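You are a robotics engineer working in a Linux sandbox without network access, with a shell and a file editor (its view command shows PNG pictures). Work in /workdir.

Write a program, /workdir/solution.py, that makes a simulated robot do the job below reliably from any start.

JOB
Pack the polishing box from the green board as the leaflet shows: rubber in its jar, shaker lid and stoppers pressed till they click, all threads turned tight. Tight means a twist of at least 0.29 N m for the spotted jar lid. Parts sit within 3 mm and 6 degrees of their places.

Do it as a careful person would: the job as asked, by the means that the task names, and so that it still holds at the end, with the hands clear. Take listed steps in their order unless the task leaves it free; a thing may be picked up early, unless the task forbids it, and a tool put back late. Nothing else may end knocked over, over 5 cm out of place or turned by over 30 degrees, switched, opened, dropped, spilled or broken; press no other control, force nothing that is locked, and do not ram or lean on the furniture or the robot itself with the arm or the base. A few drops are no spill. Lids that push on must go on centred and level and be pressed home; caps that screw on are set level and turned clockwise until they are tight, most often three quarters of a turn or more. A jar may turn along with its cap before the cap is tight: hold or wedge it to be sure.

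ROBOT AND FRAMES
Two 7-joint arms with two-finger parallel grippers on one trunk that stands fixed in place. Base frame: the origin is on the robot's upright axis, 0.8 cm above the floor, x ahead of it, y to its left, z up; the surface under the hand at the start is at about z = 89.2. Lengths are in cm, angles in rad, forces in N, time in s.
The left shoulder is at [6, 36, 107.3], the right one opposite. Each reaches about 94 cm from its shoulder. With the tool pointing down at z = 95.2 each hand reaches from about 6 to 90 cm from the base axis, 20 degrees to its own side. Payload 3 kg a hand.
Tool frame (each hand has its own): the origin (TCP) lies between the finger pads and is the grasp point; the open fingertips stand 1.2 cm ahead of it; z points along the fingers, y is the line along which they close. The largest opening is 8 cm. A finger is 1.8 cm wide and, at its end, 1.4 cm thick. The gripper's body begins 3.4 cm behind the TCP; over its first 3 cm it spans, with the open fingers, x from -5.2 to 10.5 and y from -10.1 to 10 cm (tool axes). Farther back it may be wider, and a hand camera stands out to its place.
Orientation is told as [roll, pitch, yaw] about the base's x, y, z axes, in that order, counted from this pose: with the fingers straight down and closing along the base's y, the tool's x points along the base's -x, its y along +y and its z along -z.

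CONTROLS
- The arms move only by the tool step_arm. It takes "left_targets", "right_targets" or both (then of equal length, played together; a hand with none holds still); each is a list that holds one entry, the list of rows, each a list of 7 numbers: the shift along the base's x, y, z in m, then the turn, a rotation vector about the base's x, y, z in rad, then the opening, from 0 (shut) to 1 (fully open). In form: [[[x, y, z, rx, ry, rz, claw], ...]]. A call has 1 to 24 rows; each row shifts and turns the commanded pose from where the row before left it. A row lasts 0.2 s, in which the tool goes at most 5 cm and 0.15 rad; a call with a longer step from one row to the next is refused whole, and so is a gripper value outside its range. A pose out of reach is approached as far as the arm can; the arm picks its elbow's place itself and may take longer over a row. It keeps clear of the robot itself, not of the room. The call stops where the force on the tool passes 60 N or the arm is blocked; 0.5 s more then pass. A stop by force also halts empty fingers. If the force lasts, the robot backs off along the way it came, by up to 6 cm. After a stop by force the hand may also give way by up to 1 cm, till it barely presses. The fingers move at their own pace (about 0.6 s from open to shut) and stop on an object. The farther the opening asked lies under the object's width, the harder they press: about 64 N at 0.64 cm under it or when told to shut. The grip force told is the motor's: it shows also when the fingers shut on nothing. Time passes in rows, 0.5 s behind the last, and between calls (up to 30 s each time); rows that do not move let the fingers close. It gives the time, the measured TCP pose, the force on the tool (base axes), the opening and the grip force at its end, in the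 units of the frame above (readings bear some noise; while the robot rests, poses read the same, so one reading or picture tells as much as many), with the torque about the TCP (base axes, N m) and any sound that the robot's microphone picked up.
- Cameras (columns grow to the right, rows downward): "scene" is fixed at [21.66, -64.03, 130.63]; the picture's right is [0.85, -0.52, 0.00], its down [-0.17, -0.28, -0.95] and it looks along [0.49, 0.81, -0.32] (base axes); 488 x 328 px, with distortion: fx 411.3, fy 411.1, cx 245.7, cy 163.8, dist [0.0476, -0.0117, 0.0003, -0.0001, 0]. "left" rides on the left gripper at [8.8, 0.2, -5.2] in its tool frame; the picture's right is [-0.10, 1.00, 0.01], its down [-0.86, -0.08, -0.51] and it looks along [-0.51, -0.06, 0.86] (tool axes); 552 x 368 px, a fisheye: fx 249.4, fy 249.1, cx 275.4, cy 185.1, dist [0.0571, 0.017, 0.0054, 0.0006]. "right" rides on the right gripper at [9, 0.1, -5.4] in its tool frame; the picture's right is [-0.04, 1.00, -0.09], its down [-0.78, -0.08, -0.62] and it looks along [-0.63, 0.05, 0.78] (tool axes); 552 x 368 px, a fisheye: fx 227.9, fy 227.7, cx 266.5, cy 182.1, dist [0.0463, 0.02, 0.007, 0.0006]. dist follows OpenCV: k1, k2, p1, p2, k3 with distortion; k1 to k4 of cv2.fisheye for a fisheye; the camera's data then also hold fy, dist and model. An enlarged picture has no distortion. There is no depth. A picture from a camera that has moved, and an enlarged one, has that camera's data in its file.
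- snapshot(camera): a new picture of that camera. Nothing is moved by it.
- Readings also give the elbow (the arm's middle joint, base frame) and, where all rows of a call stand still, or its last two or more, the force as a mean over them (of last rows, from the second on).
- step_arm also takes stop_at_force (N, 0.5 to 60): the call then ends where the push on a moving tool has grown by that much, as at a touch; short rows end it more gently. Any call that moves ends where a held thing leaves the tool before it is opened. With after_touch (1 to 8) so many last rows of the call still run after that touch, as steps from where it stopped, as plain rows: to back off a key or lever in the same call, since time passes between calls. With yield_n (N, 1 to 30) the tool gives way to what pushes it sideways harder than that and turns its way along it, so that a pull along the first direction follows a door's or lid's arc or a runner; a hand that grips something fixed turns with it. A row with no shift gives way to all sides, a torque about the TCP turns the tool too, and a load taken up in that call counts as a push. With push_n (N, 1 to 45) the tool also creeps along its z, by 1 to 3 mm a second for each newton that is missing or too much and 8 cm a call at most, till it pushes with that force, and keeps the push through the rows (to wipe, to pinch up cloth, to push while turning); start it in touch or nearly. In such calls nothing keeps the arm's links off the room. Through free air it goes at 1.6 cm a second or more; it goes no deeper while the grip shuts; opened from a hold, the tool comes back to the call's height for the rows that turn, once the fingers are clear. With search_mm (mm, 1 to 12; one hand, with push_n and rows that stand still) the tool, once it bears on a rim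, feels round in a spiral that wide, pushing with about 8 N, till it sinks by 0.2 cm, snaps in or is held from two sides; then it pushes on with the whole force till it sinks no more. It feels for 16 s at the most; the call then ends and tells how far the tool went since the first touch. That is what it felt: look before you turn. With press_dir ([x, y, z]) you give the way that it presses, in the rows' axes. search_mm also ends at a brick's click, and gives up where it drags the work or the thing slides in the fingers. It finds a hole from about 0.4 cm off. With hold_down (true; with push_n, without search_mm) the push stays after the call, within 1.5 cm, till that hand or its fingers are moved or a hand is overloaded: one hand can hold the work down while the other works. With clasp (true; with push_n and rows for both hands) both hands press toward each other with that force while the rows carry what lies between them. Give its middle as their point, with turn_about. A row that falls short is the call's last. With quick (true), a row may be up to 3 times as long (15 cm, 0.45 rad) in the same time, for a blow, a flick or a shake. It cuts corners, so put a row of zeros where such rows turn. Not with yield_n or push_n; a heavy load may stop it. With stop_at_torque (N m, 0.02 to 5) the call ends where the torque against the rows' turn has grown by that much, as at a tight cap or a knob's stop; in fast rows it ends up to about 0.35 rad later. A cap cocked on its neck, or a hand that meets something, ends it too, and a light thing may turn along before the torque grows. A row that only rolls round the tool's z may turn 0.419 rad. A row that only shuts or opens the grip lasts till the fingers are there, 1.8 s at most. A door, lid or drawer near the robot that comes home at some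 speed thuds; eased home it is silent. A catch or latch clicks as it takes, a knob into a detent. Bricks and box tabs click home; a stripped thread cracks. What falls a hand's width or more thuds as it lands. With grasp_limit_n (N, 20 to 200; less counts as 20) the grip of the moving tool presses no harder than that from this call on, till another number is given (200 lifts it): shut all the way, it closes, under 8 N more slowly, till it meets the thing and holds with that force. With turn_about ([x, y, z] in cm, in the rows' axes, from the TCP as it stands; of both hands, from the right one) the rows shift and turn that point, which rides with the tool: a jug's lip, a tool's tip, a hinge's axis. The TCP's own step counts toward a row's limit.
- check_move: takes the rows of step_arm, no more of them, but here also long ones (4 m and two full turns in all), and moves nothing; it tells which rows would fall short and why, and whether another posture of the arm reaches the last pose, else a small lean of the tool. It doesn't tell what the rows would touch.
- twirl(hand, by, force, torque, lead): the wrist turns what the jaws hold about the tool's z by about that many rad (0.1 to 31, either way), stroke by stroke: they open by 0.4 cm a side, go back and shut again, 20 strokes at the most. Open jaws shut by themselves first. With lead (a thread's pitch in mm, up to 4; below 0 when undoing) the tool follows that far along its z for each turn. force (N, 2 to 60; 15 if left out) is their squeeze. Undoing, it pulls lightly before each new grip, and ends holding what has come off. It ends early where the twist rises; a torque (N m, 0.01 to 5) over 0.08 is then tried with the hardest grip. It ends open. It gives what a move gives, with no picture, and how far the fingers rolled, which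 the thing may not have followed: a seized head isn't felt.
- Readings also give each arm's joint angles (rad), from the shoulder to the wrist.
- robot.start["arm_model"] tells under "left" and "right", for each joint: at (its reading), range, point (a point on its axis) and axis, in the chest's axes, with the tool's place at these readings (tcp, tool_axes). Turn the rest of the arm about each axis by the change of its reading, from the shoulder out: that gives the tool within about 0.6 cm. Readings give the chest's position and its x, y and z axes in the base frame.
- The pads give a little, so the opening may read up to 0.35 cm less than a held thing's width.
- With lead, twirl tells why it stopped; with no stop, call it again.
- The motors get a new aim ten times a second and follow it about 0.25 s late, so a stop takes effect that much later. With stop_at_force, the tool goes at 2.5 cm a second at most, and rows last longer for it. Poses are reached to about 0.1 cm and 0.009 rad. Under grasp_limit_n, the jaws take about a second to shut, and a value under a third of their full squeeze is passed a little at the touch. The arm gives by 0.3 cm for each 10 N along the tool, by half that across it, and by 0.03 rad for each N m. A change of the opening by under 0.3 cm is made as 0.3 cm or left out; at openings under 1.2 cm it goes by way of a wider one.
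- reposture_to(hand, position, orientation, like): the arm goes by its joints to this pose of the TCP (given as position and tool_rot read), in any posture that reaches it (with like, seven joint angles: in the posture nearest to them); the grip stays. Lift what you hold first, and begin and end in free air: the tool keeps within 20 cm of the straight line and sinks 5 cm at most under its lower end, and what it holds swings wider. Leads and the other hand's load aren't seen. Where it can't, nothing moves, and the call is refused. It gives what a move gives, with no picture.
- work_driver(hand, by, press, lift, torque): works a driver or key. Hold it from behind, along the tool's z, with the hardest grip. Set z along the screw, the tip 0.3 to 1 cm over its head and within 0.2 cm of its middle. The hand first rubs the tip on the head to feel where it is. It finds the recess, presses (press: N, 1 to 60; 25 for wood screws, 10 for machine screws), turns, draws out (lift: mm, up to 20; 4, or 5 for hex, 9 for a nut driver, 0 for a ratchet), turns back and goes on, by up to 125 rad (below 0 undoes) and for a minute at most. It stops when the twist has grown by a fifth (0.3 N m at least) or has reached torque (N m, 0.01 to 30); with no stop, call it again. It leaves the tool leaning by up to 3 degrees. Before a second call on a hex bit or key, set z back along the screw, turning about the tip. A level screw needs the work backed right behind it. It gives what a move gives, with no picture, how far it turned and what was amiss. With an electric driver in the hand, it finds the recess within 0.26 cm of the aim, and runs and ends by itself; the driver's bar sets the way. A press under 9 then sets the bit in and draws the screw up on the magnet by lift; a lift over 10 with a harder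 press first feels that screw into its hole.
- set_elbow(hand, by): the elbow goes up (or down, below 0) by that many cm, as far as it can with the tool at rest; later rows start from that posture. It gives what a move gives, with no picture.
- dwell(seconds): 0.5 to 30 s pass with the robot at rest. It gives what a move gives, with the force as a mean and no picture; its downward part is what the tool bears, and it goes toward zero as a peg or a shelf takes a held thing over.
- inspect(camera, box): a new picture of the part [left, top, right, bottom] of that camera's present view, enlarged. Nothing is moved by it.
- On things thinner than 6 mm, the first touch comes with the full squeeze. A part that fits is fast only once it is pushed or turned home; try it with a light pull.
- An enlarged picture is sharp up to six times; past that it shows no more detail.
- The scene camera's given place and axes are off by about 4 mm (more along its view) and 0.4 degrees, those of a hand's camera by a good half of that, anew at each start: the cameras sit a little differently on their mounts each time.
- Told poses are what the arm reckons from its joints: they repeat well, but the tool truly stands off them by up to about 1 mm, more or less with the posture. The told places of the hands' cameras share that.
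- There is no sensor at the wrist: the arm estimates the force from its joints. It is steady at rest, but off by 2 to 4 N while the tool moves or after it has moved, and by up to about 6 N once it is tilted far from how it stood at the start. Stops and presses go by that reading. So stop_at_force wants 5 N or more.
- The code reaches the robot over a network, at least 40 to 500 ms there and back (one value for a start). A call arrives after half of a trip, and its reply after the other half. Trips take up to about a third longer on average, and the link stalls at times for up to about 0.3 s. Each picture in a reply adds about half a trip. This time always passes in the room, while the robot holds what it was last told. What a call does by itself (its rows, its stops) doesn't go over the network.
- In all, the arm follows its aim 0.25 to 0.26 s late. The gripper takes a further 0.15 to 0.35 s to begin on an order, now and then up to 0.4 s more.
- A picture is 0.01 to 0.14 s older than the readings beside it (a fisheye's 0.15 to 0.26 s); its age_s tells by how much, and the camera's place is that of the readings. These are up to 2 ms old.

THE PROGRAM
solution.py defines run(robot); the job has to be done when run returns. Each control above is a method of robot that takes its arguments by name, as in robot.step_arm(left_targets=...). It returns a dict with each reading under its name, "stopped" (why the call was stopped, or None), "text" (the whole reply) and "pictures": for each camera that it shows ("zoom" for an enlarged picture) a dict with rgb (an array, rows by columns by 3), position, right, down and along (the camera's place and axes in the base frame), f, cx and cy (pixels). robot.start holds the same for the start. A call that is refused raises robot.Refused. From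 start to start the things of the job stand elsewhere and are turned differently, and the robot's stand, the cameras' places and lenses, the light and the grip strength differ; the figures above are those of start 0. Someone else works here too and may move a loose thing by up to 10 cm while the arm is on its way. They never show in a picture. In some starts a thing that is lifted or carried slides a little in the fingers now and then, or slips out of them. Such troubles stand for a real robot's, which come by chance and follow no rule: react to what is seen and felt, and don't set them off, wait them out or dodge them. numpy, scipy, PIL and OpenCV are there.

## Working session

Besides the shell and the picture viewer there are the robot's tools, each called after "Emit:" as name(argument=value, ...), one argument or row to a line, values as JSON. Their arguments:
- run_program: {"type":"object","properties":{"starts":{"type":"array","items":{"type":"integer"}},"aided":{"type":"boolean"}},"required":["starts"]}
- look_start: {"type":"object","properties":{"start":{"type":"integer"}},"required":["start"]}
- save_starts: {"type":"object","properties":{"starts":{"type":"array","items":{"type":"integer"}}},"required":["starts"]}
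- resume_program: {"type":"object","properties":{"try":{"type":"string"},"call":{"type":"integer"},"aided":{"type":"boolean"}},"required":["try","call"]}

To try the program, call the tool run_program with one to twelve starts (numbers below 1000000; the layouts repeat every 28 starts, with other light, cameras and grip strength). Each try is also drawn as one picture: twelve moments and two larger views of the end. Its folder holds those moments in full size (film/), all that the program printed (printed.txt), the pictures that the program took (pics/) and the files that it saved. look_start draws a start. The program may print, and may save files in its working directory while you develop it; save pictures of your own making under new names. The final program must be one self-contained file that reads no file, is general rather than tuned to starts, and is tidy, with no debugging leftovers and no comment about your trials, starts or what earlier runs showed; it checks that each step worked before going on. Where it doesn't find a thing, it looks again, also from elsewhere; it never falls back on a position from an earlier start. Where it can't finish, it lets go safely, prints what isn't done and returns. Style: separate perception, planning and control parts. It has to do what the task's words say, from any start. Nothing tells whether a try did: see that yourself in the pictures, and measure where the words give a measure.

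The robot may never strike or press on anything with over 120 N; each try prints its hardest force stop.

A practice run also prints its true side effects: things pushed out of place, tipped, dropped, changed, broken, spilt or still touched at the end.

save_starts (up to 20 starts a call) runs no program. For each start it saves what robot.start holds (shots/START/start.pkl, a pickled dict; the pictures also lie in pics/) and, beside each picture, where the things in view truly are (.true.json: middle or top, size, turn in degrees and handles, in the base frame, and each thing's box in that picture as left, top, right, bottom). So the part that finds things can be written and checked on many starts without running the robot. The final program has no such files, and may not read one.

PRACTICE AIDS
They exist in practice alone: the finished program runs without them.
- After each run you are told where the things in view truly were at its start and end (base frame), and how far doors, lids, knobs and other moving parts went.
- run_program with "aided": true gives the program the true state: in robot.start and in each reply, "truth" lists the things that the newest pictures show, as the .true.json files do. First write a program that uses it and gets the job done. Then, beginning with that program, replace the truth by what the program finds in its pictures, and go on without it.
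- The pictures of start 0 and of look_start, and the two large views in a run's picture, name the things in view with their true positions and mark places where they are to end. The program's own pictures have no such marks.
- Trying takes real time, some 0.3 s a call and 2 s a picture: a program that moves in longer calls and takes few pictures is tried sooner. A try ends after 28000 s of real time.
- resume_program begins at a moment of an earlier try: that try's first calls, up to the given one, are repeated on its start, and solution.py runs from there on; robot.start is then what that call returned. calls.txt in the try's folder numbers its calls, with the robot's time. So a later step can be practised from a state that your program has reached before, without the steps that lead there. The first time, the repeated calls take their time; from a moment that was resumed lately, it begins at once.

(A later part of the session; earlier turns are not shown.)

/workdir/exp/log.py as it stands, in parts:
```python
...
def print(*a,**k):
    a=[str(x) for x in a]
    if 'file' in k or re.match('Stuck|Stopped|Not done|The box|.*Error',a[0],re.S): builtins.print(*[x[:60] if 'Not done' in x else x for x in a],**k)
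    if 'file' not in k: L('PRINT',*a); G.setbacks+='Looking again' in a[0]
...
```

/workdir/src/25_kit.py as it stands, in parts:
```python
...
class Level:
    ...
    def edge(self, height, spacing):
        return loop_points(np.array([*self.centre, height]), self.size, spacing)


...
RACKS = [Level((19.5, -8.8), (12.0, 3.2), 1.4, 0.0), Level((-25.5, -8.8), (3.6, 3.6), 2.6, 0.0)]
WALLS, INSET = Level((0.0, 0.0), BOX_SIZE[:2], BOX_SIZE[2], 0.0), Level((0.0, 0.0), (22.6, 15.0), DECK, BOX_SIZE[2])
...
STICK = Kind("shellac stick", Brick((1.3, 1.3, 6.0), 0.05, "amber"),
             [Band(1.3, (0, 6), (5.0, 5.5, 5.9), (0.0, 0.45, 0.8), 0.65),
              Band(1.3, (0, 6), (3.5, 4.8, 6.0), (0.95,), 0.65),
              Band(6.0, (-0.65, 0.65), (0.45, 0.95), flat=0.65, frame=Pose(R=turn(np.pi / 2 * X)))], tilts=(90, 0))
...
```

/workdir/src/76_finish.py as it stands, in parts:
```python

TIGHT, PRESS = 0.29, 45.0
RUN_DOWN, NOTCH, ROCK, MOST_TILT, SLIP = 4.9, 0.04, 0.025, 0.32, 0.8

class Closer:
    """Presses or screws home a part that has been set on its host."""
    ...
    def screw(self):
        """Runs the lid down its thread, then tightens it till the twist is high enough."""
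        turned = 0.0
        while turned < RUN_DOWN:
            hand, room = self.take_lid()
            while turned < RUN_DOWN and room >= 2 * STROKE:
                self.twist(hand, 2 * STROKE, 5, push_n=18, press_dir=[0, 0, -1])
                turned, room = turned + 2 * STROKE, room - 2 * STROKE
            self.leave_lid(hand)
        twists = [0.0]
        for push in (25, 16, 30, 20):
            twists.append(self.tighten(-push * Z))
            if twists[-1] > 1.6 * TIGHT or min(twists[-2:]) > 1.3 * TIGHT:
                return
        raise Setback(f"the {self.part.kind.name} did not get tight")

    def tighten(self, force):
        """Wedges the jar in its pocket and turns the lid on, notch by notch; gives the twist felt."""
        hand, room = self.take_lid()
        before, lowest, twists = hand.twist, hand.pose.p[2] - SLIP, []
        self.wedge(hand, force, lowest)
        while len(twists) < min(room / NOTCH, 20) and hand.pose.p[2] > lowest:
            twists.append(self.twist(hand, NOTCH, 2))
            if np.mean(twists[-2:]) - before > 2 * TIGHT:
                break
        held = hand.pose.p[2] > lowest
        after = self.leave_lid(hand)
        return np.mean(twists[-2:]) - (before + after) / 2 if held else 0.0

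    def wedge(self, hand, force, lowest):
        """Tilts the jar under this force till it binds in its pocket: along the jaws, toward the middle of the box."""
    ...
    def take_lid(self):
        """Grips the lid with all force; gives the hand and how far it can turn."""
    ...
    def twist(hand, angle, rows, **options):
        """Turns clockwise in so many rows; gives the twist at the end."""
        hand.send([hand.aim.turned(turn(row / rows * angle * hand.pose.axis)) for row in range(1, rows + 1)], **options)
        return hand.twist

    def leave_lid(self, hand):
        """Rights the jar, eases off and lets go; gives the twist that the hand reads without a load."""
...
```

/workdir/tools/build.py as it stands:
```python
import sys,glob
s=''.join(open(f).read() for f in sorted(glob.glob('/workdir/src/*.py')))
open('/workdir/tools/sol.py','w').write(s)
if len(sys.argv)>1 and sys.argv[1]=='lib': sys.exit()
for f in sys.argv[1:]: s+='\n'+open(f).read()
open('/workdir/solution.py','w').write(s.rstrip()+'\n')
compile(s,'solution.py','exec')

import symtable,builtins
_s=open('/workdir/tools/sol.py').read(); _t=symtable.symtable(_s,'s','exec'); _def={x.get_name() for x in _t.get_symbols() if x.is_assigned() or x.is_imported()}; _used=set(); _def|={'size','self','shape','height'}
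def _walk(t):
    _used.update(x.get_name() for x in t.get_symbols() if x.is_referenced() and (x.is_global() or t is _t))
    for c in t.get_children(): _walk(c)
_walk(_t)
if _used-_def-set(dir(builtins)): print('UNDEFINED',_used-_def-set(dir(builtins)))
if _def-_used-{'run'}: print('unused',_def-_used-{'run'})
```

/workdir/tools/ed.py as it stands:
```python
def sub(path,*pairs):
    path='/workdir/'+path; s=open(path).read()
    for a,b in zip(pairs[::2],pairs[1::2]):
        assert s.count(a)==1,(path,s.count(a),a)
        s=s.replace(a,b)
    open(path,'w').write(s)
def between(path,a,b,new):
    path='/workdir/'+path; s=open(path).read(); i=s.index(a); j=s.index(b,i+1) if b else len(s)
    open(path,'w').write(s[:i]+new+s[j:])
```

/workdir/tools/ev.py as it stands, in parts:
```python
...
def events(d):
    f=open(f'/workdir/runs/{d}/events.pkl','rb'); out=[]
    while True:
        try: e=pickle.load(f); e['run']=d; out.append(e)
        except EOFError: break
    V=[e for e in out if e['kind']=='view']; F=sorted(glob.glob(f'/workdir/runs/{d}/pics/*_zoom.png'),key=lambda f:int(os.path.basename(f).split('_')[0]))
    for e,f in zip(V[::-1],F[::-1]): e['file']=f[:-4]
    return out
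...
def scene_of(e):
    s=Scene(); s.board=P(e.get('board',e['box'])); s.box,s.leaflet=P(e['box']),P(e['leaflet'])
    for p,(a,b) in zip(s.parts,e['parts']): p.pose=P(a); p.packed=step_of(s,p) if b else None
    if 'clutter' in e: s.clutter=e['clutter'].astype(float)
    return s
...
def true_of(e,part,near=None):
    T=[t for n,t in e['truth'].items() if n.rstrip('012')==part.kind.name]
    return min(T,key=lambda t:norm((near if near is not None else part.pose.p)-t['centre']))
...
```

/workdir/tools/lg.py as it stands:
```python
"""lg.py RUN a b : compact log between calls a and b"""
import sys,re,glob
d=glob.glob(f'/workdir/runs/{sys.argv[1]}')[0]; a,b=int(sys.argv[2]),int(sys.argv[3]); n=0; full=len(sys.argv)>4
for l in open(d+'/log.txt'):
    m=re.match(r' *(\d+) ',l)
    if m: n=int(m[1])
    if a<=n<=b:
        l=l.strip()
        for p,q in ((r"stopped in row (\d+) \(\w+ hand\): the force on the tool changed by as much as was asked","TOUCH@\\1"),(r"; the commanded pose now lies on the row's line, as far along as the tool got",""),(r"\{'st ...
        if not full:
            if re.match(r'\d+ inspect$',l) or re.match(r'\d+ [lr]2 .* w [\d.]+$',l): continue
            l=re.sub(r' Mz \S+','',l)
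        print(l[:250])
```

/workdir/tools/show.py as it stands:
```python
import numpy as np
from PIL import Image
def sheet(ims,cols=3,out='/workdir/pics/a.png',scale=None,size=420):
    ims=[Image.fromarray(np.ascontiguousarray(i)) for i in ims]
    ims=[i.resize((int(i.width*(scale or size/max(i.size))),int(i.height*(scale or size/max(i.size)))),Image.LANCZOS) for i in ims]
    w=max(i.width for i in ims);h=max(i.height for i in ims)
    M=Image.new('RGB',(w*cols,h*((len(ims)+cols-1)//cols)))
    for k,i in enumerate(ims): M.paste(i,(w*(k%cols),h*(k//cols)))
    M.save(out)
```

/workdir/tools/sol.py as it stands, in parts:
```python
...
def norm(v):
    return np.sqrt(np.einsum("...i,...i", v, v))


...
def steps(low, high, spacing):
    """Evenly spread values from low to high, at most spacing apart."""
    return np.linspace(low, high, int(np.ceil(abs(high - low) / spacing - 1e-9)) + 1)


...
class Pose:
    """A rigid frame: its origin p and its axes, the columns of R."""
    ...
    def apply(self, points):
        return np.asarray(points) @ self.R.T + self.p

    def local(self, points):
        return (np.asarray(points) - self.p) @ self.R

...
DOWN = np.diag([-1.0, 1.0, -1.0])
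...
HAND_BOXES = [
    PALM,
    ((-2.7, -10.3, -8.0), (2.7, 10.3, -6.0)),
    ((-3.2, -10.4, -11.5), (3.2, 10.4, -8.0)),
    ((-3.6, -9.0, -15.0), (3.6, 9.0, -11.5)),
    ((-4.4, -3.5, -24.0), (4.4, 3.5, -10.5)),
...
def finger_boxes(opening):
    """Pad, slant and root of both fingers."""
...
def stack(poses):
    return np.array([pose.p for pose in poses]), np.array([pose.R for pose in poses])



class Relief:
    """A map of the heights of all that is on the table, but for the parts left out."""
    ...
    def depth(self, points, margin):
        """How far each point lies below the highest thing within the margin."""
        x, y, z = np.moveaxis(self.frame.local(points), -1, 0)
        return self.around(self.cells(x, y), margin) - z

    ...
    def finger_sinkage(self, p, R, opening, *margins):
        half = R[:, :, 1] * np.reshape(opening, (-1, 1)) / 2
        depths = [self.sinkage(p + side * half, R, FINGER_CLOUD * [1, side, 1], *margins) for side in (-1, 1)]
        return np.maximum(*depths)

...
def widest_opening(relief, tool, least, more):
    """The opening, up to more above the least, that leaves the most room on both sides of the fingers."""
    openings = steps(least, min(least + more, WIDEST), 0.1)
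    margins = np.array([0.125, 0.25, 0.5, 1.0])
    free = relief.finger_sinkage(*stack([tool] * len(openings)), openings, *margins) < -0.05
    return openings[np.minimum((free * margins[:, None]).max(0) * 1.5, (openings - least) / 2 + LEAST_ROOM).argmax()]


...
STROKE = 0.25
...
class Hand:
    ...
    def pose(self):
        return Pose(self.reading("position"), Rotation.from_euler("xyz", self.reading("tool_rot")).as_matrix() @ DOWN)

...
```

```bash
cd /workdir && grep -l "crack" runs/*/log.txt runs/*/printed.txt 2>/dev/null | head; echo ---; grep -h "^ *BOX \[" runs/*/log.txt | tr -d '[],' | awk '{m=0; for(i=2;i<=NF;i++) if($i>m) m=$i; print m}' | sort -n | tail -15 | tr '\n' ' '; echo; grep -n "def strokes" -A28 src/*.py | cut -c1-170; cat tools/resume.py; grep -n "> advance" runs/045_start166/log.txt runs/043_start156/log.txt | grep spotted
```

```text
---
95.8 95.8 95.8 95.8 95.8 95.8 95.8 95.8 96.0 96.0 96.0 96.0 96.0 96.6 96.6 
src/60_route.py:67:def strokes(scene, arms, part, opening):
src/60_route.py-68-    """Hands, each with the tool poses of the longest clockwise turn that it can give the lid; best first."""
src/60_route.py-69-    relief, place, plans = Relief(scene, part), part.pose.p + 0.95 * Z, []
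src/60_route.py-70-    for hand, arm in arms.items():
src/60_route.py-71-        spins = heading_of(place - arm.shoulder) + arm.roll_range.mean() + steps(2.5, -2.5, STROKE)
src/60_route.py-72-        poses = [Pose(place, tool_axes(0 * Z, spin)) for spin in spins]
src/60_route.py-73-        postures = arm.postures(*stack([pose.shifted(2 * Z) for pose in poses]))
src/60_route.py-74-        roomy = relief.room(arm, *stack(poses), opening) > LEAST_ROOM
src/60_route.py-75-        labels, count = ndimage.label(np.isfinite(postures.cost) & roomy)
src/60_route.py-76-        for label in range(1, count + 1):
src/60_route.py-77-            stroke = list(itertools.compress(poses, labels == label))
src/60_route.py-78-            plans.append((postures.cost.min() - 0.1 * len(stroke), hand, stroke))
src/60_route.py-79-    return [plan[1:] for plan in sorted(plans, key=lambda plan: plan[0]) if len(plan[2]) > 2]
"""resume.py RUNDIR CALL [count]: builds a solution that takes up the state saved at the advance with that call number"""
import sys,pickle,base64,zlib,subprocess,numpy as np
def events(d):
    f=open(f'/workdir/runs/{d}/events.pkl','rb')
    while True:
        try: yield pickle.load(f)
        except EOFError: return
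if __name__=='__main__':
    d,n=sys.argv[1],int(sys.argv[2])
    S=[e for e in events(d) if e['kind']=='advance' and e['n']==n][0]
    S['start']=pickle.load(open(f'/workdir/runs/{d}/start.pkl','rb')); S['count']=int(sys.argv[3]) if len(sys.argv)>3 else 0
    for p in S['start']['pictures'].values(): p['rgb']=np.zeros_like(p['rgb'])
    open('/tmp/res.py','w').write(f"RESUME=pickle.loads(zlib.decompress(base64.b64decode({base64.b64encode(zlib.compress(pickle.dumps(S)))!r})))\n")
    subprocess.run(['python3','/workdir/tools/build.py','/workdir/exp/log.py','/tmp/res.py',*sys.argv[4:]])
runs/045_start166/log.txt:117:> advance =========== ['spotted jar lid'] call 92 t 188 cpu 42
runs/045_start166/log.txt:148:> advance =========== ['spotted jar lid'] call 112 t 220 cpu 47
runs/043_start156/log.txt:146:> advance =========== ['spotted jar lid'] call 128 t 262 cpu 67
runs/043_start156/log.txt:174:> advance =========== ['spotted jar lid'] call 155 t 334 cpu 93
runs/043_start156/log.txt:204:> advance =========== ['spotted jar lid'] call 174 t 369 cpu 96
```

```bash
cd /workdir && cp -r src bak/src13 && cat > /tmp/e.py <<'EOF'
from ed import *
sub('src/76_finish.py',
'''TIGHT, PRESS = 0.29, 45.0
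''','''TIGHT, DEAD_STOP, PRESS = 0.29, 0.8, 45.0
''',
'''            if twists[-1] > 1.6 * TIGHT or min(twists[-2:]) > 1.3 * TIGHT:''',
'''            if twists[-1] > 2 * TIGHT or min(twists[-2:]) > 1.4 * TIGHT:''',
'''        """Wedges the jar in its pocket and turns the lid on, notch by notch; gives the twist felt."""
        hand, room = self.take_lid()
        before, lowest, twists = hand.twist, hand.pose.p[2] - SLIP, []
        self.wedge(hand, force, lowest)
        while len(twists) < min(room / NOTCH, 20) and hand.pose.p[2] > lowest:
            twists.append(self.twist(hand, NOTCH, 2))
            if np.mean(twists[-2:]) - before > 2 * TIGHT:
                break
        held = hand.pose.p[2] > lowest
        after = self.leave_lid(hand)
        return np.mean(twists[-2:]) - (before + after) / 2 if held else 0.0
''','''        """Wedges the jar in its pocket and turns the lid on, notch by notch; gives the most twist felt.

        The wedging adds drag of its own, so a twist short of a dead stop has to last for some notches.
        """
        hand, room = self.take_lid()
        idle, lowest, twists = hand.twist, hand.pose.p[2] - SLIP, [0.0]
        self.wedge(hand, force, lowest)
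        while len(twists) <= min(room / NOTCH, 22) and hand.pose.p[2] > lowest:
            twists.append(self.twist(hand, NOTCH, 2) - idle)
            if twists[-1] > DEAD_STOP or sum(twist > 2 * TIGHT for twist in twists) > 5:
                break
        held = hand.pose.p[2] > lowest
        drift = self.leave_lid(hand) - idle
        return max(twists) - drift / 2 if held else 0.0
''')
EOF
./py /tmp/e.py && cat > /tmp/strip.py <<'EOF'
TIGHT, DEAD_STOP = 1.2, 2.6
def _screw(self):
    turned = 0.0
    while turned < RUN_DOWN:
        hand, room = self.take_lid()
        while turned < RUN_DOWN and room >= 2 * STROKE:
            self.twist(hand, 2 * STROKE, 5, push_n=18, press_dir=[0, 0, -1])
            turned, room = turned + 2 * STROKE, room - 2 * STROKE
        self.leave_lid(hand)
    for push in (25,25): self.tighten(-push*Z)
Closer.screw=_screw
EOF
sed -n 120,160p exp/log.py; ./py tools/resume.py 045_start166 112 1 /tmp/strip.py
```

```text
    pickle.dump(dict(p.start),open('start.pkl','wb'))
    try: _main(p)
    except Exception: L(traceback.format_exc()); print(traceback.format_exc()[-200:])
    L('END',G.n,G.t,'cpu',time.process_time()); event('end')
_t=Closer.twist
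def _tw(h,a,r,**o):
    v=_t(h,a,r,**o)
    if r==2: G.tw.append(round(float(v),2))
    return v
Closer.twist=staticmethod(_tw); G.tw=[]
_ti=Closer.tighten
def _tig(s,*w):
    G.tw=[]; r=_ti(s,*w); L('BOX',G.tw); return r
Closer.tighten=_tig
hook(Closer,'wedge',None,lambda r,c,h,*a:f"BOX {lean(h.pose)} {r2(h.reading('moment'))} {r2(h.force,0)} {r2(h.pose.p)}")
```

Emit:
resume_program(
  try="045_start166",
  call=112,
  aided=true,
)

```text
start 166: the program ran to its end; ended at 517 s after 194 calls; force stops 0; side effects: none; picture: runs/047_start166/film.png
truly, at the start (base frame, cm): stone polish bottle middle [45.5, -10.9, 95.4], turned 102.0 degrees; stone spirit bottle middle [68.6, -9.7, 95.4], turned 171.0 degrees; stone oil bottle middle [57.9, -14.4, 95.4], turned 27.0 degrees; small rubber jar middle [75.1, 30.4, 93.9], turned 11.0 degrees; small polishing rubber middle [86.0, 38.0, 92.0], turned -30.0 degrees; pumice shaker middle [65.8, 46.7, 91.5], turned -152.0 degrees; short polish brush middle [60.7, 40.2, 96.8], turned -104.0 degrees; shellac stick middle [56.8, -5.3, 91.1], turned 51.0 degrees; small cork block middle [70.8, -15.0, 92.7], turned -27.0 degrees; cork stopper middle [47.6, 7.8, 90.4], turned 136.0 degrees; cork stopper middle [49.3, 2.1, 91.6], turned 94.0 degrees; cork stopper middle [42.5, -3.2, 90.4], turned 1.0 degrees; spotted jar lid middle [64.2, 31.6, 91.2], turned 142.0 degrees; shaker lid middle [80.1, 35.4, 91.0], turned -94.0 degrees; fitted polishing box middle [63.8, 13.4, 93.0], turned -103.0 degrees; baize work board middle [64.0, 13.4, 91.2], turned -103.0 degrees
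truly, at the end (base frame, cm): stone polish bottle middle [45.7, -10.7, 95.4], turned 101.0 degrees; stone spirit bottle middle [68.8, -9.9, 95.4], turned 170.0 degrees; stone oil bottle middle [58.1, -14.4, 95.4], turned 26.0 degrees; small rubber jar middle [62.3, 21.6, 96.4], turned -85.0 degrees; small polishing rubber middle [62.0, 21.5, 96.1], turned 149.0 degrees; pumice shaker middle [65.8, 46.7, 91.5], turned -152.0 degrees; short polish brush middle [61.6, 40.2, 96.8], turned -105.0 degrees; shellac stick middle [57.1, -5.3, 91.1], turned 37.0 degrees; small cork block middle [71.0, -15.1, 92.7], turned -28.0 degrees; cork stopper middle [47.6, 7.8, 90.4], turned 136.0 degrees; cork stopper middle [49.7, 2.2, 91.6], turned 93.0 degrees; cork stopper middle [42.5, -3.2, 90.4], turned 1.0 degrees; spotted jar lid middle [62.2, 22.0, 99.4], turned -178.0 degrees; shaker lid middle [80.9, 35.1, 91.0], turned -95.0 degrees
Stuck: enough.
Stuck: enough.
Stuck: enough.
Not done: shaker, shaker lid, shellac stick, cork block, pol
```

```bash
cd /workdir && grep -n "BOX\|tighten\|heard\|follow_box\|fitted" runs/047_start166/log.txt | cut -c1-260; ./py tools/lg.py 047_start166 158 200 full | cut -c1-200
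```

```text
50:  < wedge BOX -15 [-0.24, -1.39, 0.31] [2.0, -1.0, 25.0] [63.07, 21.01, 100.54]
84: < tighten 1.5 [0.0, 0.0, -25.0] rel 267.0
85: BOX [0.37, 0.41, 0.51, 0.51, 0.48, 0.48, 0.5, 1.41, 1.48, 0.82, 0.9, 0.89, 0.99, 0.98, 1.07, 0.87, 0.81, 0.77, 0.91, 1.09, 1.22, 1.23]
112:  < wedge BOX -14 [-0.22, -1.49, -0.24] [-2.0, 1.0, 24.0] [62.95, 20.46, 100.45]
129:  236 374s l2 [62.41, 20.71, 100.22] [0.28, 0.11, 0.82] F [-15.0, 4.0, 26.0] Mz 0.96 w 5.45   jar@[62.3, 21.4, 96.4] y-76.0 t13 stopper1@[49.5, 2.2, 91.6] y94.0 t0 shaker lid@[80.4, 35.3, 91.0] y-95.0 t0 fitted polishing box@[64.0, 13.4, 93.0] y-103.0 t0 b
132:  239 377s l2 [62.38, 20.67, 100.22] [0.27, 0.14, 0.71] F [-16.0, 5.0, 27.0] Mz 1.14 w 5.4   oil bottle@[58.1, -14.4, 95.4] y26.0 t0 rubber@[62.3, 21.3, 96.2] y154.0 t12 brush@[61.4, 40.2, 96.8] y-105.0 t0 spotted jar lid@[63.2, 21.6, 99.4] y-173.0 t12 fit
134:  241 379s l2 [62.33, 20.67, 100.23] [0.26, 0.16, 0.64] F [-15.0, 2.0, 26.0] Mz 1.31 w 5.38   spirit bottle@[68.8, -9.9, 95.4] y170.0 t0 jar@[62.7, 21.4, 96.4] y-81.0 t12 brush@[61.6, 40.2, 96.8] y-105.0 t0 fitted polishing box@[64.4, 13.3, 93.0] y-104.0 t
147: < tighten 1.43 [0.0, 0.0, -25.0] rel 267.0
148: BOX [0.78, 1.28, 0.98, 1.12, 1.19, 1.27, 1.25, 1.4, 1.28, 1.13, 1.11, 1.14, 1.2, 1.32, 1.3, 0.96, 1.04, 1.07, 1.17, 1.19, 1.33, 1.5]
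152: < follow_box [64.44, 13.36, 90.54] true [64.4, 13.3, 93.0] board [64.56, 13.31, 90.54] true [64.5, 13.3, 91.2]
157:< follow_box [64.43, 13.34, 90.54] true [64.4, 13.3, 93.0] board [64.55, 13.28, 90.54] true [64.5, 13.3, 91.2]
175:< follow_box [64.31, 13.41, 90.54] true [64.4, 13.3, 93.0] board [64.47, 13.33, 90.54] true [64.5, 13.3, 91.2]
158 l2 [62.99,20.98,100.58] [0.24,-0.05,1.46] F [2,0,24] Mz 0.21 w 5.5
159 l2 [63.07,20.99,100.53] [0.27,-0.05,1.46] F [-5,2,26] Mz 0.28 w 5.5
160 l2 [63.07,21.01,100.54] [0.27,-0.05,1.46] F [2,-1,25] Mz 0.31 w 5.5
< wedge BOX -15 [-0.24,-1.39,0.31] [2,-1,25] [63.07,21.01,100.54]
161 l2 [63.07,21.02,100.54] [0.27,-0.04,1.43] F [0,2,24] Mz 0.34 w 5.5
162 l2 [63.07,21.02,100.54] [0.27,-0.04,1.39] F [1,0,24] Mz 0.37 w 5.5
163 l2 [63.08,21.02,100.53] [0.27,-0.03,1.35] F [2,1,22] Mz 0.5 w 5.5
164 l2 [63.08,21.01,100.53] [0.27,-0.02,1.31] F [1,0,25] Mz 0.52 w 5.5
165 l2 [63.08,21.01,100.53] [0.27,-0.01,1.28] F [2,-1,24] Mz 0.43 w 5.5
166 l2 [63.08,21,100.53] [0.27,0,1.24] F [3,-2,26] Mz 0.45 w 5.5
167 l2 [63.08,20.99,100.53] [0.27,0.01,1.2] F [2,-2,23] Mz 0.49 w 5.5
168 l2 [63.08,21.01,100.53] [0.27,0.02,1.19] F [2,-2,23] Mz 1.43 w 5.5
169 l2 [63.07,21.06,100.53] [0.27,0.03,1.15] F [2,-2,25] Mz 1.42 w 5.5
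170 l2 [63.08,21.09,100.5] [0.28,0.04,1.1] F [6,-1,25] Mz 0.8 w 5.53
171 l2 [63.01,21.14,100.48] [0.29,0.05,1.06] F [2,2,22] Mz 0.92 w 5.5   jar@[62.1,21.3,96.5] y-36 t12
172 l2 [62.94,21.18,100.41] [0.28,0.06,1.02] F [2,2,23] Mz 0.91 w 5.5   spotted jar lid@[62.7,21.3,99.4] y-129 t12
173 l2 [62.9,21.2,100.37] [0.29,0.07,0.99] F [-1,3,23] Mz 0.99 w 5.53
174 l2 [62.84,21.2,100.35] [0.28,0.08,0.95] F [-1,4,25] Mz 1.04 w 5.53
175 l2 [62.79,21.24,100.33] [0.28,0.09,0.9] F [0,3,24] Mz 1.09 w 5.55   jar@[62,21.4,96.4] y-41 t11 spotted jar lid@[62.6,21.5,99.4] y-133 t11
176 l2 [62.77,21.22,100.3] [0.28,0.1,0.86] F [-4,5,22] Mz 0.88 w 5.55
177 l2 [62.74,21.25,100.28] [0.28,0.12,0.83] F [-3,4,23] Mz 0.8 w 5.55   rubber@[61.8,21.2,96.2] y-170 t12
178 l2 [62.73,21.26,100.27] [0.28,0.13,0.79] F [-5,5,23] Mz 0.77 w 5.53
179 l2 [62.72,21.24,100.28] [0.27,0.13,0.75] F [-5,4,23] Mz 0.88 w 5.53
180 l2 [62.68,21.22,100.26] [0.27,0.14,0.71] F [-5,4,21] Mz 1.11 w 5.53
181 l2 [62.64,21.2,100.26] [0.27,0.15,0.68] F [-4,3,22] Mz 1.18 w 5.5
182 l2 [62.61,21.18,100.25] [0.27,0.16,0.64] F [-6,3,22] Mz 1.17 w 5.5
183 l2 [62.27,21.36,100.23] [0.21,0.13,0.6] F [-4,2,21] Mz 0.26 w 5.47   rubber@[61.7,21.2,96.1] y180 t9 spotted jar lid@[62.4,21.7,99.4] y-147 t9
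184 l2 [62.24,21.37,100.21] [0.2,0.12,0.6] F [-1,1,19] Mz 0.08 w 5.47
185 l2 [61.8,21.57,100.17] [0.14,0.09,0.58] F [-2,1,17] Mz 0.11 w 5.5   jar@[61.8,21.5,96.3] y-54 t7 rubber@[61.5,21.3,96.1] y179 t7 spotted jar lid@[62,21.8,99.3] y-148 t7
186 l2 [61.4,21.7,100.18] [0.07,0.04,0.58] F [2,0,19] Mz -0.06 w 5.5   jar@[61.6,21.5,96.3] y-54 t8 spotted jar lid@[61.6,21.9,99.3] y-148 t8
187 l2 [61.05,21.79,100.17] [0.03,0,0.58] F [4,-1,17] Mz -0.01 w 5.5   jar@[61.5,21.6,96.4] y-55 t9 spotted jar lid@[61.3,22,99.4] y-148 t10
188 l2 [61.07,21.8,100.18] [0.03,0,0.58] F [1,0,18] Mz 0.03 w 5.5
189 l2 [61.08,21.81,100.19] [0.03,0,0.58] F [1,0,11] Mz 0.22 w 5.5   rubber@[61.4,21.4,96.1] y179 t10
190 l2 [61.08,21.83,100.19] [0.02,0,0.58] F [2,0,9] Mz 0.14 w 5.5
191 l2 [61.08,21.84,100.2] [0.02,0,0.58] F [2,0,7] Mz 0.11 w 5.5
192 l2 [61.09,21.81,100.21] [0.03,0,0.58] F [0,1,1] Mz -0.02 w 7.4
193 l4 [61.16,21.87,102.39] [0.01,0.01,0.58] F [0,2,-2] Mz -0.04 w 7.4
< tighten 1.5 [0,0,-25] rel 267
BOX [0.37,0.41,0.51,0.51,0.48,0.48,0.5,1.41,1.48,0.82,0.9,0.89,0.99,0.98,1.07,0.87,0.81,0.77,0.91,1.09,1.22,1.23]
195 l15 [61.66,21.36,101.71] [-0.02,0.01,1.45] F [0,1,3] Mz 0.14 w 7.4
196 l2 [61.55,21.33,102.12] [0,0,1.46] F [1,0,0] Mz 0.08 w 7.4
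197 l7 [61.68,21.36,100.46] [0,0,1.46] F [0,2,2] Mz 0.07 w 7.4 sf
198 l3 [61.69,21.35,100.47] [0,0,1.46] F [0,1,3] Mz 0.06 w 5.45 {grasp_limit_n: 200}  jar@[61.7,21.5,96.3] y-54 t6 rubber@[61.5,21.3,96.1] y180 t6 spotted jar lid@[61.7,21.9,99.3] y-147 t7
< take_lid grip 50.1
199 l2 [61.7,21.28,100.45] [0,-0.01,1.46] F [-2,0,16] Mz 0.08 w 5.45
200 l2 [61.69,21.25,100.43] [-0.01,-0.01,1.46] F [-1,-1,20] Mz 0.06 w 5.45
```

```bash
cd /workdir && cat > /tmp/e.py <<'EOF'
from ed import *
sub('src/76_finish.py','min(twists[-2:]) > 1.4 * TIGHT','min(twists[-2:]) > 1.6 * TIGHT','for twist in twists) > 5:','for twist in twists) > 7:')
EOF
./py /tmp/e.py; ./py tools/build.py exp/log.py; cat src/24_hand.py; cat tools/ev.py; grep -n "> run shellac" runs/046_start174/log.txt runs/046_start169/log.txt runs/045_start146/log.txt | cut -c1-220
```

```text
# The hand, as boxes in the tool's frame, and the forearm, as balls: how far each lies behind
# the wrist and toward the robot's middle, and its radius.

HANDS = ("left", "right")
DOWN = np.diag([-1.0, 1.0, -1.0])
TIP = 1.2
WIDEST = 8.0
TOUCH = 6.0
PAD_MIDDLE, PAD_HALF = 0.35, (0.9, 1.0, 0.85)
PALM = ((-2.1, -10.3, -6.0), (2.1, 10.3, -3.4))
HAND_BOXES = [
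    PALM,
    ((-2.7, -10.3, -8.0), (2.7, 10.3, -6.0)),
    ((-3.2, -10.4, -11.5), (3.2, 10.4, -8.0)),
    ((-3.6, -9.0, -15.0), (3.6, 9.0, -11.5)),
    ((-4.4, -3.5, -24.0), (4.4, 3.5, -10.5)),
    ((-5.3, -2.5, -8.2), (-2.7, 2.5, -4.3)),
    ((2.7, -0.8, -9.8), (7.5, 0.8, -6.5)),
    ((7.3, -1.7, -8.3), (11.0, 1.7, -4.7)),
]
FOREARM = [(0, 0, 5), (0, 4, 5), (0, 8, 5), (5, 8, 4.2), (10, 7, 3.8), (15, 4.5, 4.3), (20, 1, 5.5), (27, 0, 5.5)]


def finger_boxes(opening):
    """Pad, slant and root of both fingers."""
    boxes = []
    for half, inner, outer, back, front in ((0.9, 0, 1.4, -0.5, TIP), (1.0, 0.8, 2.1, -1.4, -0.5),
                                            (1.05, 1.2, 2.65, -3.4, -1.4)):
        for side in (-1, 1):
            near, far = sorted((side * (opening / 2 + inner), side * (opening / 2 + outer)))
            boxes.append(((-half, near, back), (half, far, front)))
    return boxes


def cloud_of(boxes, spacing):
    """Points on the faces of the boxes."""
    clouds = []
    for low, high in boxes:
        points = grid(*[steps(a, b, spacing) for a, b in zip(low, high)])
        clouds.append(points[(np.isclose(points, low) | np.isclose(points, high)).any(1)])
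    return np.vstack(clouds)


FINGER_CLOUD = np.vstack([cloud_of([box], 0.3 if box[1][2] > 0 else 0.55) for box in finger_boxes(0)[1::2]])
BODY_CLOUD = np.vstack([cloud_of([box], 0.8 if box[1][2] > -7 else 1.5) for box in HAND_BOXES])
import sys,pickle,glob,json,os
sys.path.insert(0,'/workdir/tools')
from sol import *
from show import sheet
from PIL import Image
cv2.setNumThreads(1); np.set_printoptions(precision=2,suppress=True,linewidth=200)
P=lambda x:x and Pose(*x)
ALLSTEPS=STEPS
def step_of(s,p): return min((x for x in STEPS if x.kind is p.kind),key=lambda x:norm((s.box*x.place).p-p.pose.p))
def events(d):
    f=open(f'/workdir/runs/{d}/events.pkl','rb'); out=[]
    while True:
        try: e=pickle.load(f); e['run']=d; out.append(e)
        except EOFError: break
    V=[e for e in out if e['kind']=='view']; F=sorted(glob.glob(f'/workdir/runs/{d}/pics/*_zoom.png'),key=lambda f:int(os.path.basename(f).split('_')[0]))
    for e,f in zip(V[::-1],F[::-1]): e['file']=f[:-4]
    return out
def runs(*pats): return [os.path.basename(d) for p in pats for d in sorted(glob.glob(f'/workdir/runs/{p}*')) if os.path.exists(d+'/events.pkl')]
def scene_of(e):
    s=Scene(); s.board=P(e.get('board',e['box'])); s.box,s.leaflet=P(e['box']),P(e['leaflet'])
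    for p,(a,b) in zip(s.parts,e['parts']): p.pose=P(a); p.packed=step_of(s,p) if b else None
    if 'clutter' in e: s.clutter=e['clutter'].astype(float)
    return s
def view_of(e):
    b=e['file']; d=json.load(open(b+'.json')); d=d.get('camera',d) if 'position' not in d else d
    d['rgb']=np.array(Image.open(b+'.png').convert('RGB')); v=View(d,e['hand'],P(e['tool']),e['opening']); v.scale=e['scale']; v.pose=v.told*P(e['hands'][e['hand']][2]); v.gains=e.get('gains',{}).get(e['hand'],v.gains); return v
def true_of(e,part,near=None):
    T=[t for n,t in e['truth'].items() if n.rstrip('012')==part.kind.name]
    return min(T,key=lambda t:norm((near if near is not None else part.pose.p)-t['centre']))
def draw(v,*items,gamma=.8):
    im=np.ascontiguousarray((255*(v.rgb/255.)**gamma).astype(np.uint8))
    for pts,c in items:
        for q in v.project(pts): cv2.circle(im,(int(q[0]*16),int(q[1]*16)),18,c,-1,cv2.LINE_AA,4)
    return im
def arms_of(d):
    st=pickle.load(open(f'/workdir/runs/{d}/start.pkl','rb')); return {h:ArmModel(st['arm_model'][h],np.array(st['chest position'])) for h in HANDS}
runs/046_start174/log.txt:321: > run shellac stick: [66.62, -7.45, 92.27] tilt 90 err [-0.08, -0.05, 0.07] true tilt 90 right leans [3, 0, 45, -45] w 1.3 at [-1.3, 0.0, 3.0] cost 7.2 to [56.04, 11.07, 91.08] rest
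runs/046_start174/log.txt:380: > run shellac stick: [66.64, -7.46, 92.25] tilt 90 err [-0.06, -0.06, 0.05] true tilt 90 left leans [0, 0, 45, -45] w 1.3 at [1.15, 0.0, 2.5] cost 6.4 to [56.02, 11.06, 91.08] rest
runs/046_start174/log.txt:417: > run shellac stick: [56.04, 11.02, 91.05] tilt 90 err [-0.06, 0.02, 0.05] true tilt 90 right leans [45, -45] w 1.3 at [-1.2, 0.0, 3.25] cost 3.8 to [73.39, -0.82, 96.23] SEAT
runs/046_start169/log.txt:402: > run shellac stick: [51.35, -14.56, 90.85] tilt 90 err [-0.15, 0.04, -0.05] true tilt 90 right leans [15, 15, 45, -45] w 1.3 at [1.29, 0.0, 2.91] cost 7.2 to [50.13, -33.21, 89.66] rest
runs/046_start169/log.txt:430: > run shellac stick: [51.52, -14.55, 90.87] tilt 90 err [0.02, 0.05, -0.03] true tilt 90 left leans [31, 30, 45, -45] w 1.3 at [-1.25, 0.0, 3.17] cost 8.0 to [50.32, -33.22, 89.66] rest
runs/046_start169/log.txt:469: > run shellac stick: [50.77, -32.99, 89.68] tilt 90 err [-0.03, 0.01, -0.02] true tilt 90 right leans [45, -45] w 1.3 at [-1.2, 0.0, 3.25] cost 4.2 to [59.72, -10.24, 94.81] SEAT
runs/045_start146/log.txt:334: > run shellac stick: [66.65, -7.24, 92.28] tilt 90 err [-0.05, 0.16, 0.08] true tilt 90 left leans [2, 0, 45, -45] w 1.3 at [1.15, 0.0, 2.9] cost 7.7 to [56.03, 11.17, 91.1] rest
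runs/045_start146/log.txt:360: > run shellac stick: [66.64, -7.51, 92.29] tilt 90 err [-0.06, -0.11, 0.09] true tilt 90 right leans [7, 8, 45, -45] w 1.3 at [-1.15, 0.0, 2.95] cost 7.7 to [56.03, 11.16, 91.1] rest
runs/045_start146/log.txt:398: > run shellac stick: [56.12, 10.84, 91.06] tilt 90 err [0.02, 0.04, 0.06] true tilt 90 right leans [45, -45] w 1.3 at [-1.2, 0.0, 3.25] cost 3.8 to [73.44, -0.74, 96.25] SEAT
```

```bash
cd /workdir && cat src/55_relief.py
```

```text
class Relief:
    """A map of the heights of all that is on the table, but for the parts left out."""

    CELL, HALF = 0.125, np.array([72.0, 44.0])
    SURVEYED, UNSEEN = 50.0, 14.0

    def __init__(self, scene, *left_out, floor=TABLE):
        self.frame = scene.board
        self.size = (2 * self.HALF / self.CELL).astype(int)
        self.heights = np.full(self.size, TABLE, np.float32)
        self.add(scene.clutter)
        self.heights = cv2.morphologyEx(self.heights, cv2.MORPH_CLOSE, np.ones((13, 13)))
        self.heights[abs(np.arange(self.size[0]) * self.CELL - self.HALF[0]) > self.SURVEYED] = self.UNSEEN
        for area in TERRACES:
            rim = (self.frame.local(scene.frame(area).apply(area.edge(0, 0.1)[0]))[:, :2] + self.HALF) / self.CELL
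            rim -= 0.5 * np.sign(rim - rim.mean(0))
            cv2.fillPoly(self.heights, [rim[:, ::-1].astype(np.int32)], area.height)
        for shape, pose in scene.solids(*left_out):
            self.add(pose.apply(shape.skin))
        self.heights, self.widened = self.heights.clip(floor), {}

    def cells(self, x, y):
        rows, columns = (((v + np.float32(half)) / np.float32(self.CELL)).astype(np.int32).clip(0, size - 1)
                         for v, half, size in zip((x, y), self.HALF, self.size))
        return rows * self.size[1] + columns

    def add(self, points):
        x, y, z = self.frame.local(points).T
        np.maximum.at(self.heights.reshape(-1), self.cells(x, y), z.astype(np.float32))

    def around(self, cells, margin):
        """The greatest height within the margin of each cell."""
        if margin not in self.widened:
            self.widened[margin] = cv2.dilate(self.heights, disc(margin / self.CELL)).reshape(-1)
        return self.widened[margin][cells]

    def depth(self, points, margin):
        """How far each point lies below the highest thing within the margin."""
        x, y, z = np.moveaxis(self.frame.local(points), -1, 0)
        return self.around(self.cells(x, y), margin) - z

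    def sinkage(self, p, R, cloud, *margins):
        """For each margin and pose, the depth of the cloud's deepest point."""
        axes, places = (self.frame.R.T @ R).astype(np.float32), self.frame.local(p).astype(np.float32)
        x, y, z = (axes[:, k] @ cloud.T.astype(np.float32) + places[:, k, None] for k in range(3))
        cells = self.cells(x, y)
        return np.array([(self.around(cells, margin) - z).max(1) for margin in margins])

    def finger_sinkage(self, p, R, opening, *margins):
        half = R[:, :, 1] * np.reshape(opening, (-1, 1)) / 2
        depths = [self.sinkage(p + side * half, R, FINGER_CLOUD * [1, side, 1], *margins) for side in (-1, 1)]
        return np.maximum(*depths)

    def pinches(self, p, R, opening, width):
        """Whether the fingers touch something as they close from this opening to this width."""
        openings = [width + share * (opening - width) for share in (0, 0.35, 0.7)]
        return np.any([self.finger_sinkage(p, R, between, 0)[0] > 0 for between in openings], 0)

    def room(self, arm, p, R, opening):
        """About how much room, up to 1 cm, the hand has at each pose; below 0 it would touch something.

        The body and the arm have to keep farther off than the fingers for the same figure.
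        """
        margins = np.array([0.125, 0.25, 0.5, 1.0])
        room = np.minimum(margins[:, None], -1.5 * self.finger_sinkage(p, R, opening, *margins)).max(0)
        near = room > -1.2
        body = np.minimum(margins[:, None], -0.6 * self.sinkage(p[near], R[near], BODY_CLOUD, 0.5, 0.75, 1.0, 2.0))
        cloud = arm.cloud(p[near], R[near])
        links = [np.minimum(0.3 * margin ** 1.7, -0.4 * self.depth(cloud, margin).max(1)) for margin in (1.0, 2.0)]
        room[near] = np.min([room[near], body.max(0), np.max(links, 0)], 0)
        return room
```

```bash
cd /workdir && cat > exp/touch.py <<'EOF'
from ev import *
for d,n,p,r,w in [('046_start174',248,[68.3,-4.8,94.34],[-.05,.04,1.45],3.8),('045_start146',268,[67.73,-4.63,94.33],[.03,.01,-1.69],2.6),('046_start169',318,[51.4,-17.54,93.02],[.01,.26,1.33],2.74)]:
    e=[e for e in events(d) if e['kind']=='advance' and e['n']==n][0]; s=scene_of(e)
    T=Pose(p,Rotation.from_euler('xyz',r).as_matrix()@DOWN); B=np.array(HAND_BOXES+finger_boxes(w)); print(d, s.box.local(T.p))
    things=[(q.kind.name,q.pose.apply(q.kind.shape.skin)-q.pose.p+true_of(e,q)['centre']) for q in s.parts if q.kind is not STICK]
    things+=[('wall',s.box.apply(WALLS.edge(5,.1)[0])),('rack',s.board.apply(RACKS[0].edge(1.4,.1)[0]))]
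    out=[]
    for name,pts in things:
        L=T.local(pts); D=norm(np.maximum(np.maximum(B[:,0]-L[:,None],L[:,None]-B[:,1]),0)); i,j=np.unravel_index(D.argmin(),D.shape); out.append((round(D[i,j],2),name,L[i],j))
    for o in sorted(out,key=lambda o:o[0])[:3]: print('  ',*o)
EOF
./py exp/touch.py
```

```text
046_start174 [15.14 -3.84  2.71]
   0.09 rack [-0.86  3.39  1.11] 9
   0.91 oil bottle [ 2.98 -7.58 -3.17] 0
   1.3 wall [-2.82 -1.85 -2.31] 0
045_start146 [15.16 -4.43  2.68]
   0.07 rack [ 0.92 -2.77  1.21] 8
   0.82 oil bottle [-2.92  8.16 -3.46] 0
   1.38 wall [ 2.58  6.48 -2.1 ] 0
046_start169 [20.16 -4.17  2.81]
   0.23 rack [-0.95  2.99  1.24] 9
   0.92 spirit bottle [  2.81 -10.79  -3.07] 0
   1.6 wall [-6.87 -2.74 -4.12] 5
```

```bash
cd /workdir && grep -n "def widest_opening" -A12 src/*.py | cut -c1-170; grep -n "LEAST_ROOM *[,=]" src/*.py | head -3; grep -n "def retreat_of" -A8 src/*.py | cut -c1-170; grep -h -B3 "was missed" runs/03[6-9]*/log.txt runs/04*/log.txt | grep -c "! take"; grep -h "! take.*missed" runs/03[6-9]*/log.txt runs/04*/log.txt | sort | uniq -c
```

```text
src/60_route.py:24:def widest_opening(relief, tool, least, more):
src/60_route.py-25-    """The opening, up to more above the least, that leaves the most room on both sides of the fingers."""
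src/60_route.py-26-    openings = steps(least, min(least + more, WIDEST), 0.1)
src/60_route.py-27-    margins = np.array([0.125, 0.25, 0.5, 1.0])
src/60_route.py-28-    free = relief.finger_sinkage(*stack([tool] * len(openings)), openings, *margins) < -0.05
src/60_route.py-29-    return openings[np.minimum((free * margins[:, None]).max(0) * 1.5, (openings - least) / 2 + LEAST_ROOM).argmax()]
src/60_route.py-30-
src/60_route.py-31-
src/60_route.py-32-GAZE = unit([-0.38, 0, 0.92])
src/60_route.py-33-ATTITUDES = np.array([tool_axes(lean * level(heading), spin)
src/60_route.py-34-                      for lean, heading in [(0, 0.0), *grid((0.25, 0.5, 0.75), np.arange(12) * np.pi / 6)]
src/60_route.py-35-                      for spin in np.arange(18) * np.pi / 9])
src/60_route.py-36-
src/58_plan.py:3:GAP, LEAST_ROOM = 0.3, 0.12
src/58_plan.py:110:            costs.append(np.where(room > LEAST_ROOM, strain + extra + cramp, BLOCKED + 1 - room))
src/58_plan.py:63:def retreat_of(tool):
src/58_plan.py-64-    """The way up, per cm of height, that keeps the same distance from both pads."""
src/58_plan.py-65-    way = Z - tool.R[2, 1] * tool.R[:, 1]
src/58_plan.py-66-    return way / way[2]
src/58_plan.py-67-
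src/58_plan.py-68-
src/58_plan.py-69-def fingertip(axes):
src/58_plan.py-70-    """The point of the shut fingertips, in the tool's frame, that first touches level ground."""
src/58_plan.py-71-    return np.clip(-20 * axes[2], -1, 1) * [0.75, 1.1, TIP]
9
      1    ! take the rubber was missed
      7    ! take the shellac stick was missed
      1    ! take the stopper was missed
```

```bash
cd /workdir && cat > exp/touch2.py <<'EOF'
from ev import *
for d,n,p,r,w in [('046_start174',248,[68.3,-4.8,93.55],[-.05,.04,1.45],3.8),('045_start146',268,[67.73,-4.63,93.45],[.03,.01,-1.69],2.6)]:
    e=[e for e in events(d) if e['kind']=='advance' and e['n']==n][0]; s=scene_of(e)
    part=[q for q in s.parts if q.kind is STICK][0]; R=Relief(s,part)
    T=Pose(p,Rotation.from_euler('xyz',r).as_matrix()@DOWN); print(s.board.local(T.p), s.box.local(T.p), s.board.local(part.pose.p))
    O=steps(1.9,4.3,.3); print(O); print(R.finger_sinkage(*stack([T]*len(O)),O,.125,.25,.5,1.0)); print(widest_opening(R,T,1.9,2.4))
    pts=np.array([[15,y,0] for y in steps(-8,-6,.1)]); print(R.depth(s.board.apply(pts),0))
h=R.heights[int((72+8)/.125):int((72+30)/.125),int((44-14)/.125):int((44+8)/.125)]
cv2.imwrite('pics/a.png',cv2.resize(((h+1.2)*35).clip(0,255).astype(np.uint8),None,fx=3,fy=3,interpolation=0))
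EOF
./py exp/touch2.py
```

```text
[15.09 -3.82  1.92] [15.14 -3.84  1.92] [18.02 -4.93  0.64]
[1.9 2.2 2.5 2.8 3.1 3.4 3.7 4.  4.3]
[[-0.57 -0.56 -0.56 -0.55 -0.54 -0.53 -0.53  0.88  0.89]
 [-0.57 -0.56 -0.56 -0.55 -0.54 -0.53  0.87  0.88  0.89]
 [-0.57 -0.56 -0.56 -0.55  0.86  0.87  0.87  0.88  0.89]
 [-0.57  0.84  0.84  0.85  0.86  0.87  0.87  0.88  0.89]]
2.9
[1.4 1.4 1.4 1.4 1.4 1.4 1.4 1.4 0.  0.  0.  0.  0.  0.  0.  0.  0.  0.  0.  0.  0. ]
[15.16 -4.4   1.8 ] [15.16 -4.43  1.8 ] [17.93 -4.94  0.63]
[1.9 2.2 2.5 2.8 3.1 3.4 3.7 4.  4.3]
[[-0.52 -0.52 -0.51  0.89  0.9   0.9   0.91  0.91  0.91]
 [-0.52 -0.52  0.88  0.89  0.9   0.9   0.91  0.91  0.91]
 [ 0.86  0.88  0.89  0.89  0.9   0.9   0.91  0.91  0.91]
 [ 0.88  0.88  0.89  0.89  0.9   0.9   0.91  0.91  0.91]]
2.1999999999999997
[1.4 1.4 1.4 1.4 1.4 1.4 1.4 1.4 0.  0.  0.  0.  0.  0.  0.  0.  0.  0.  0.  0.  0. ]
```

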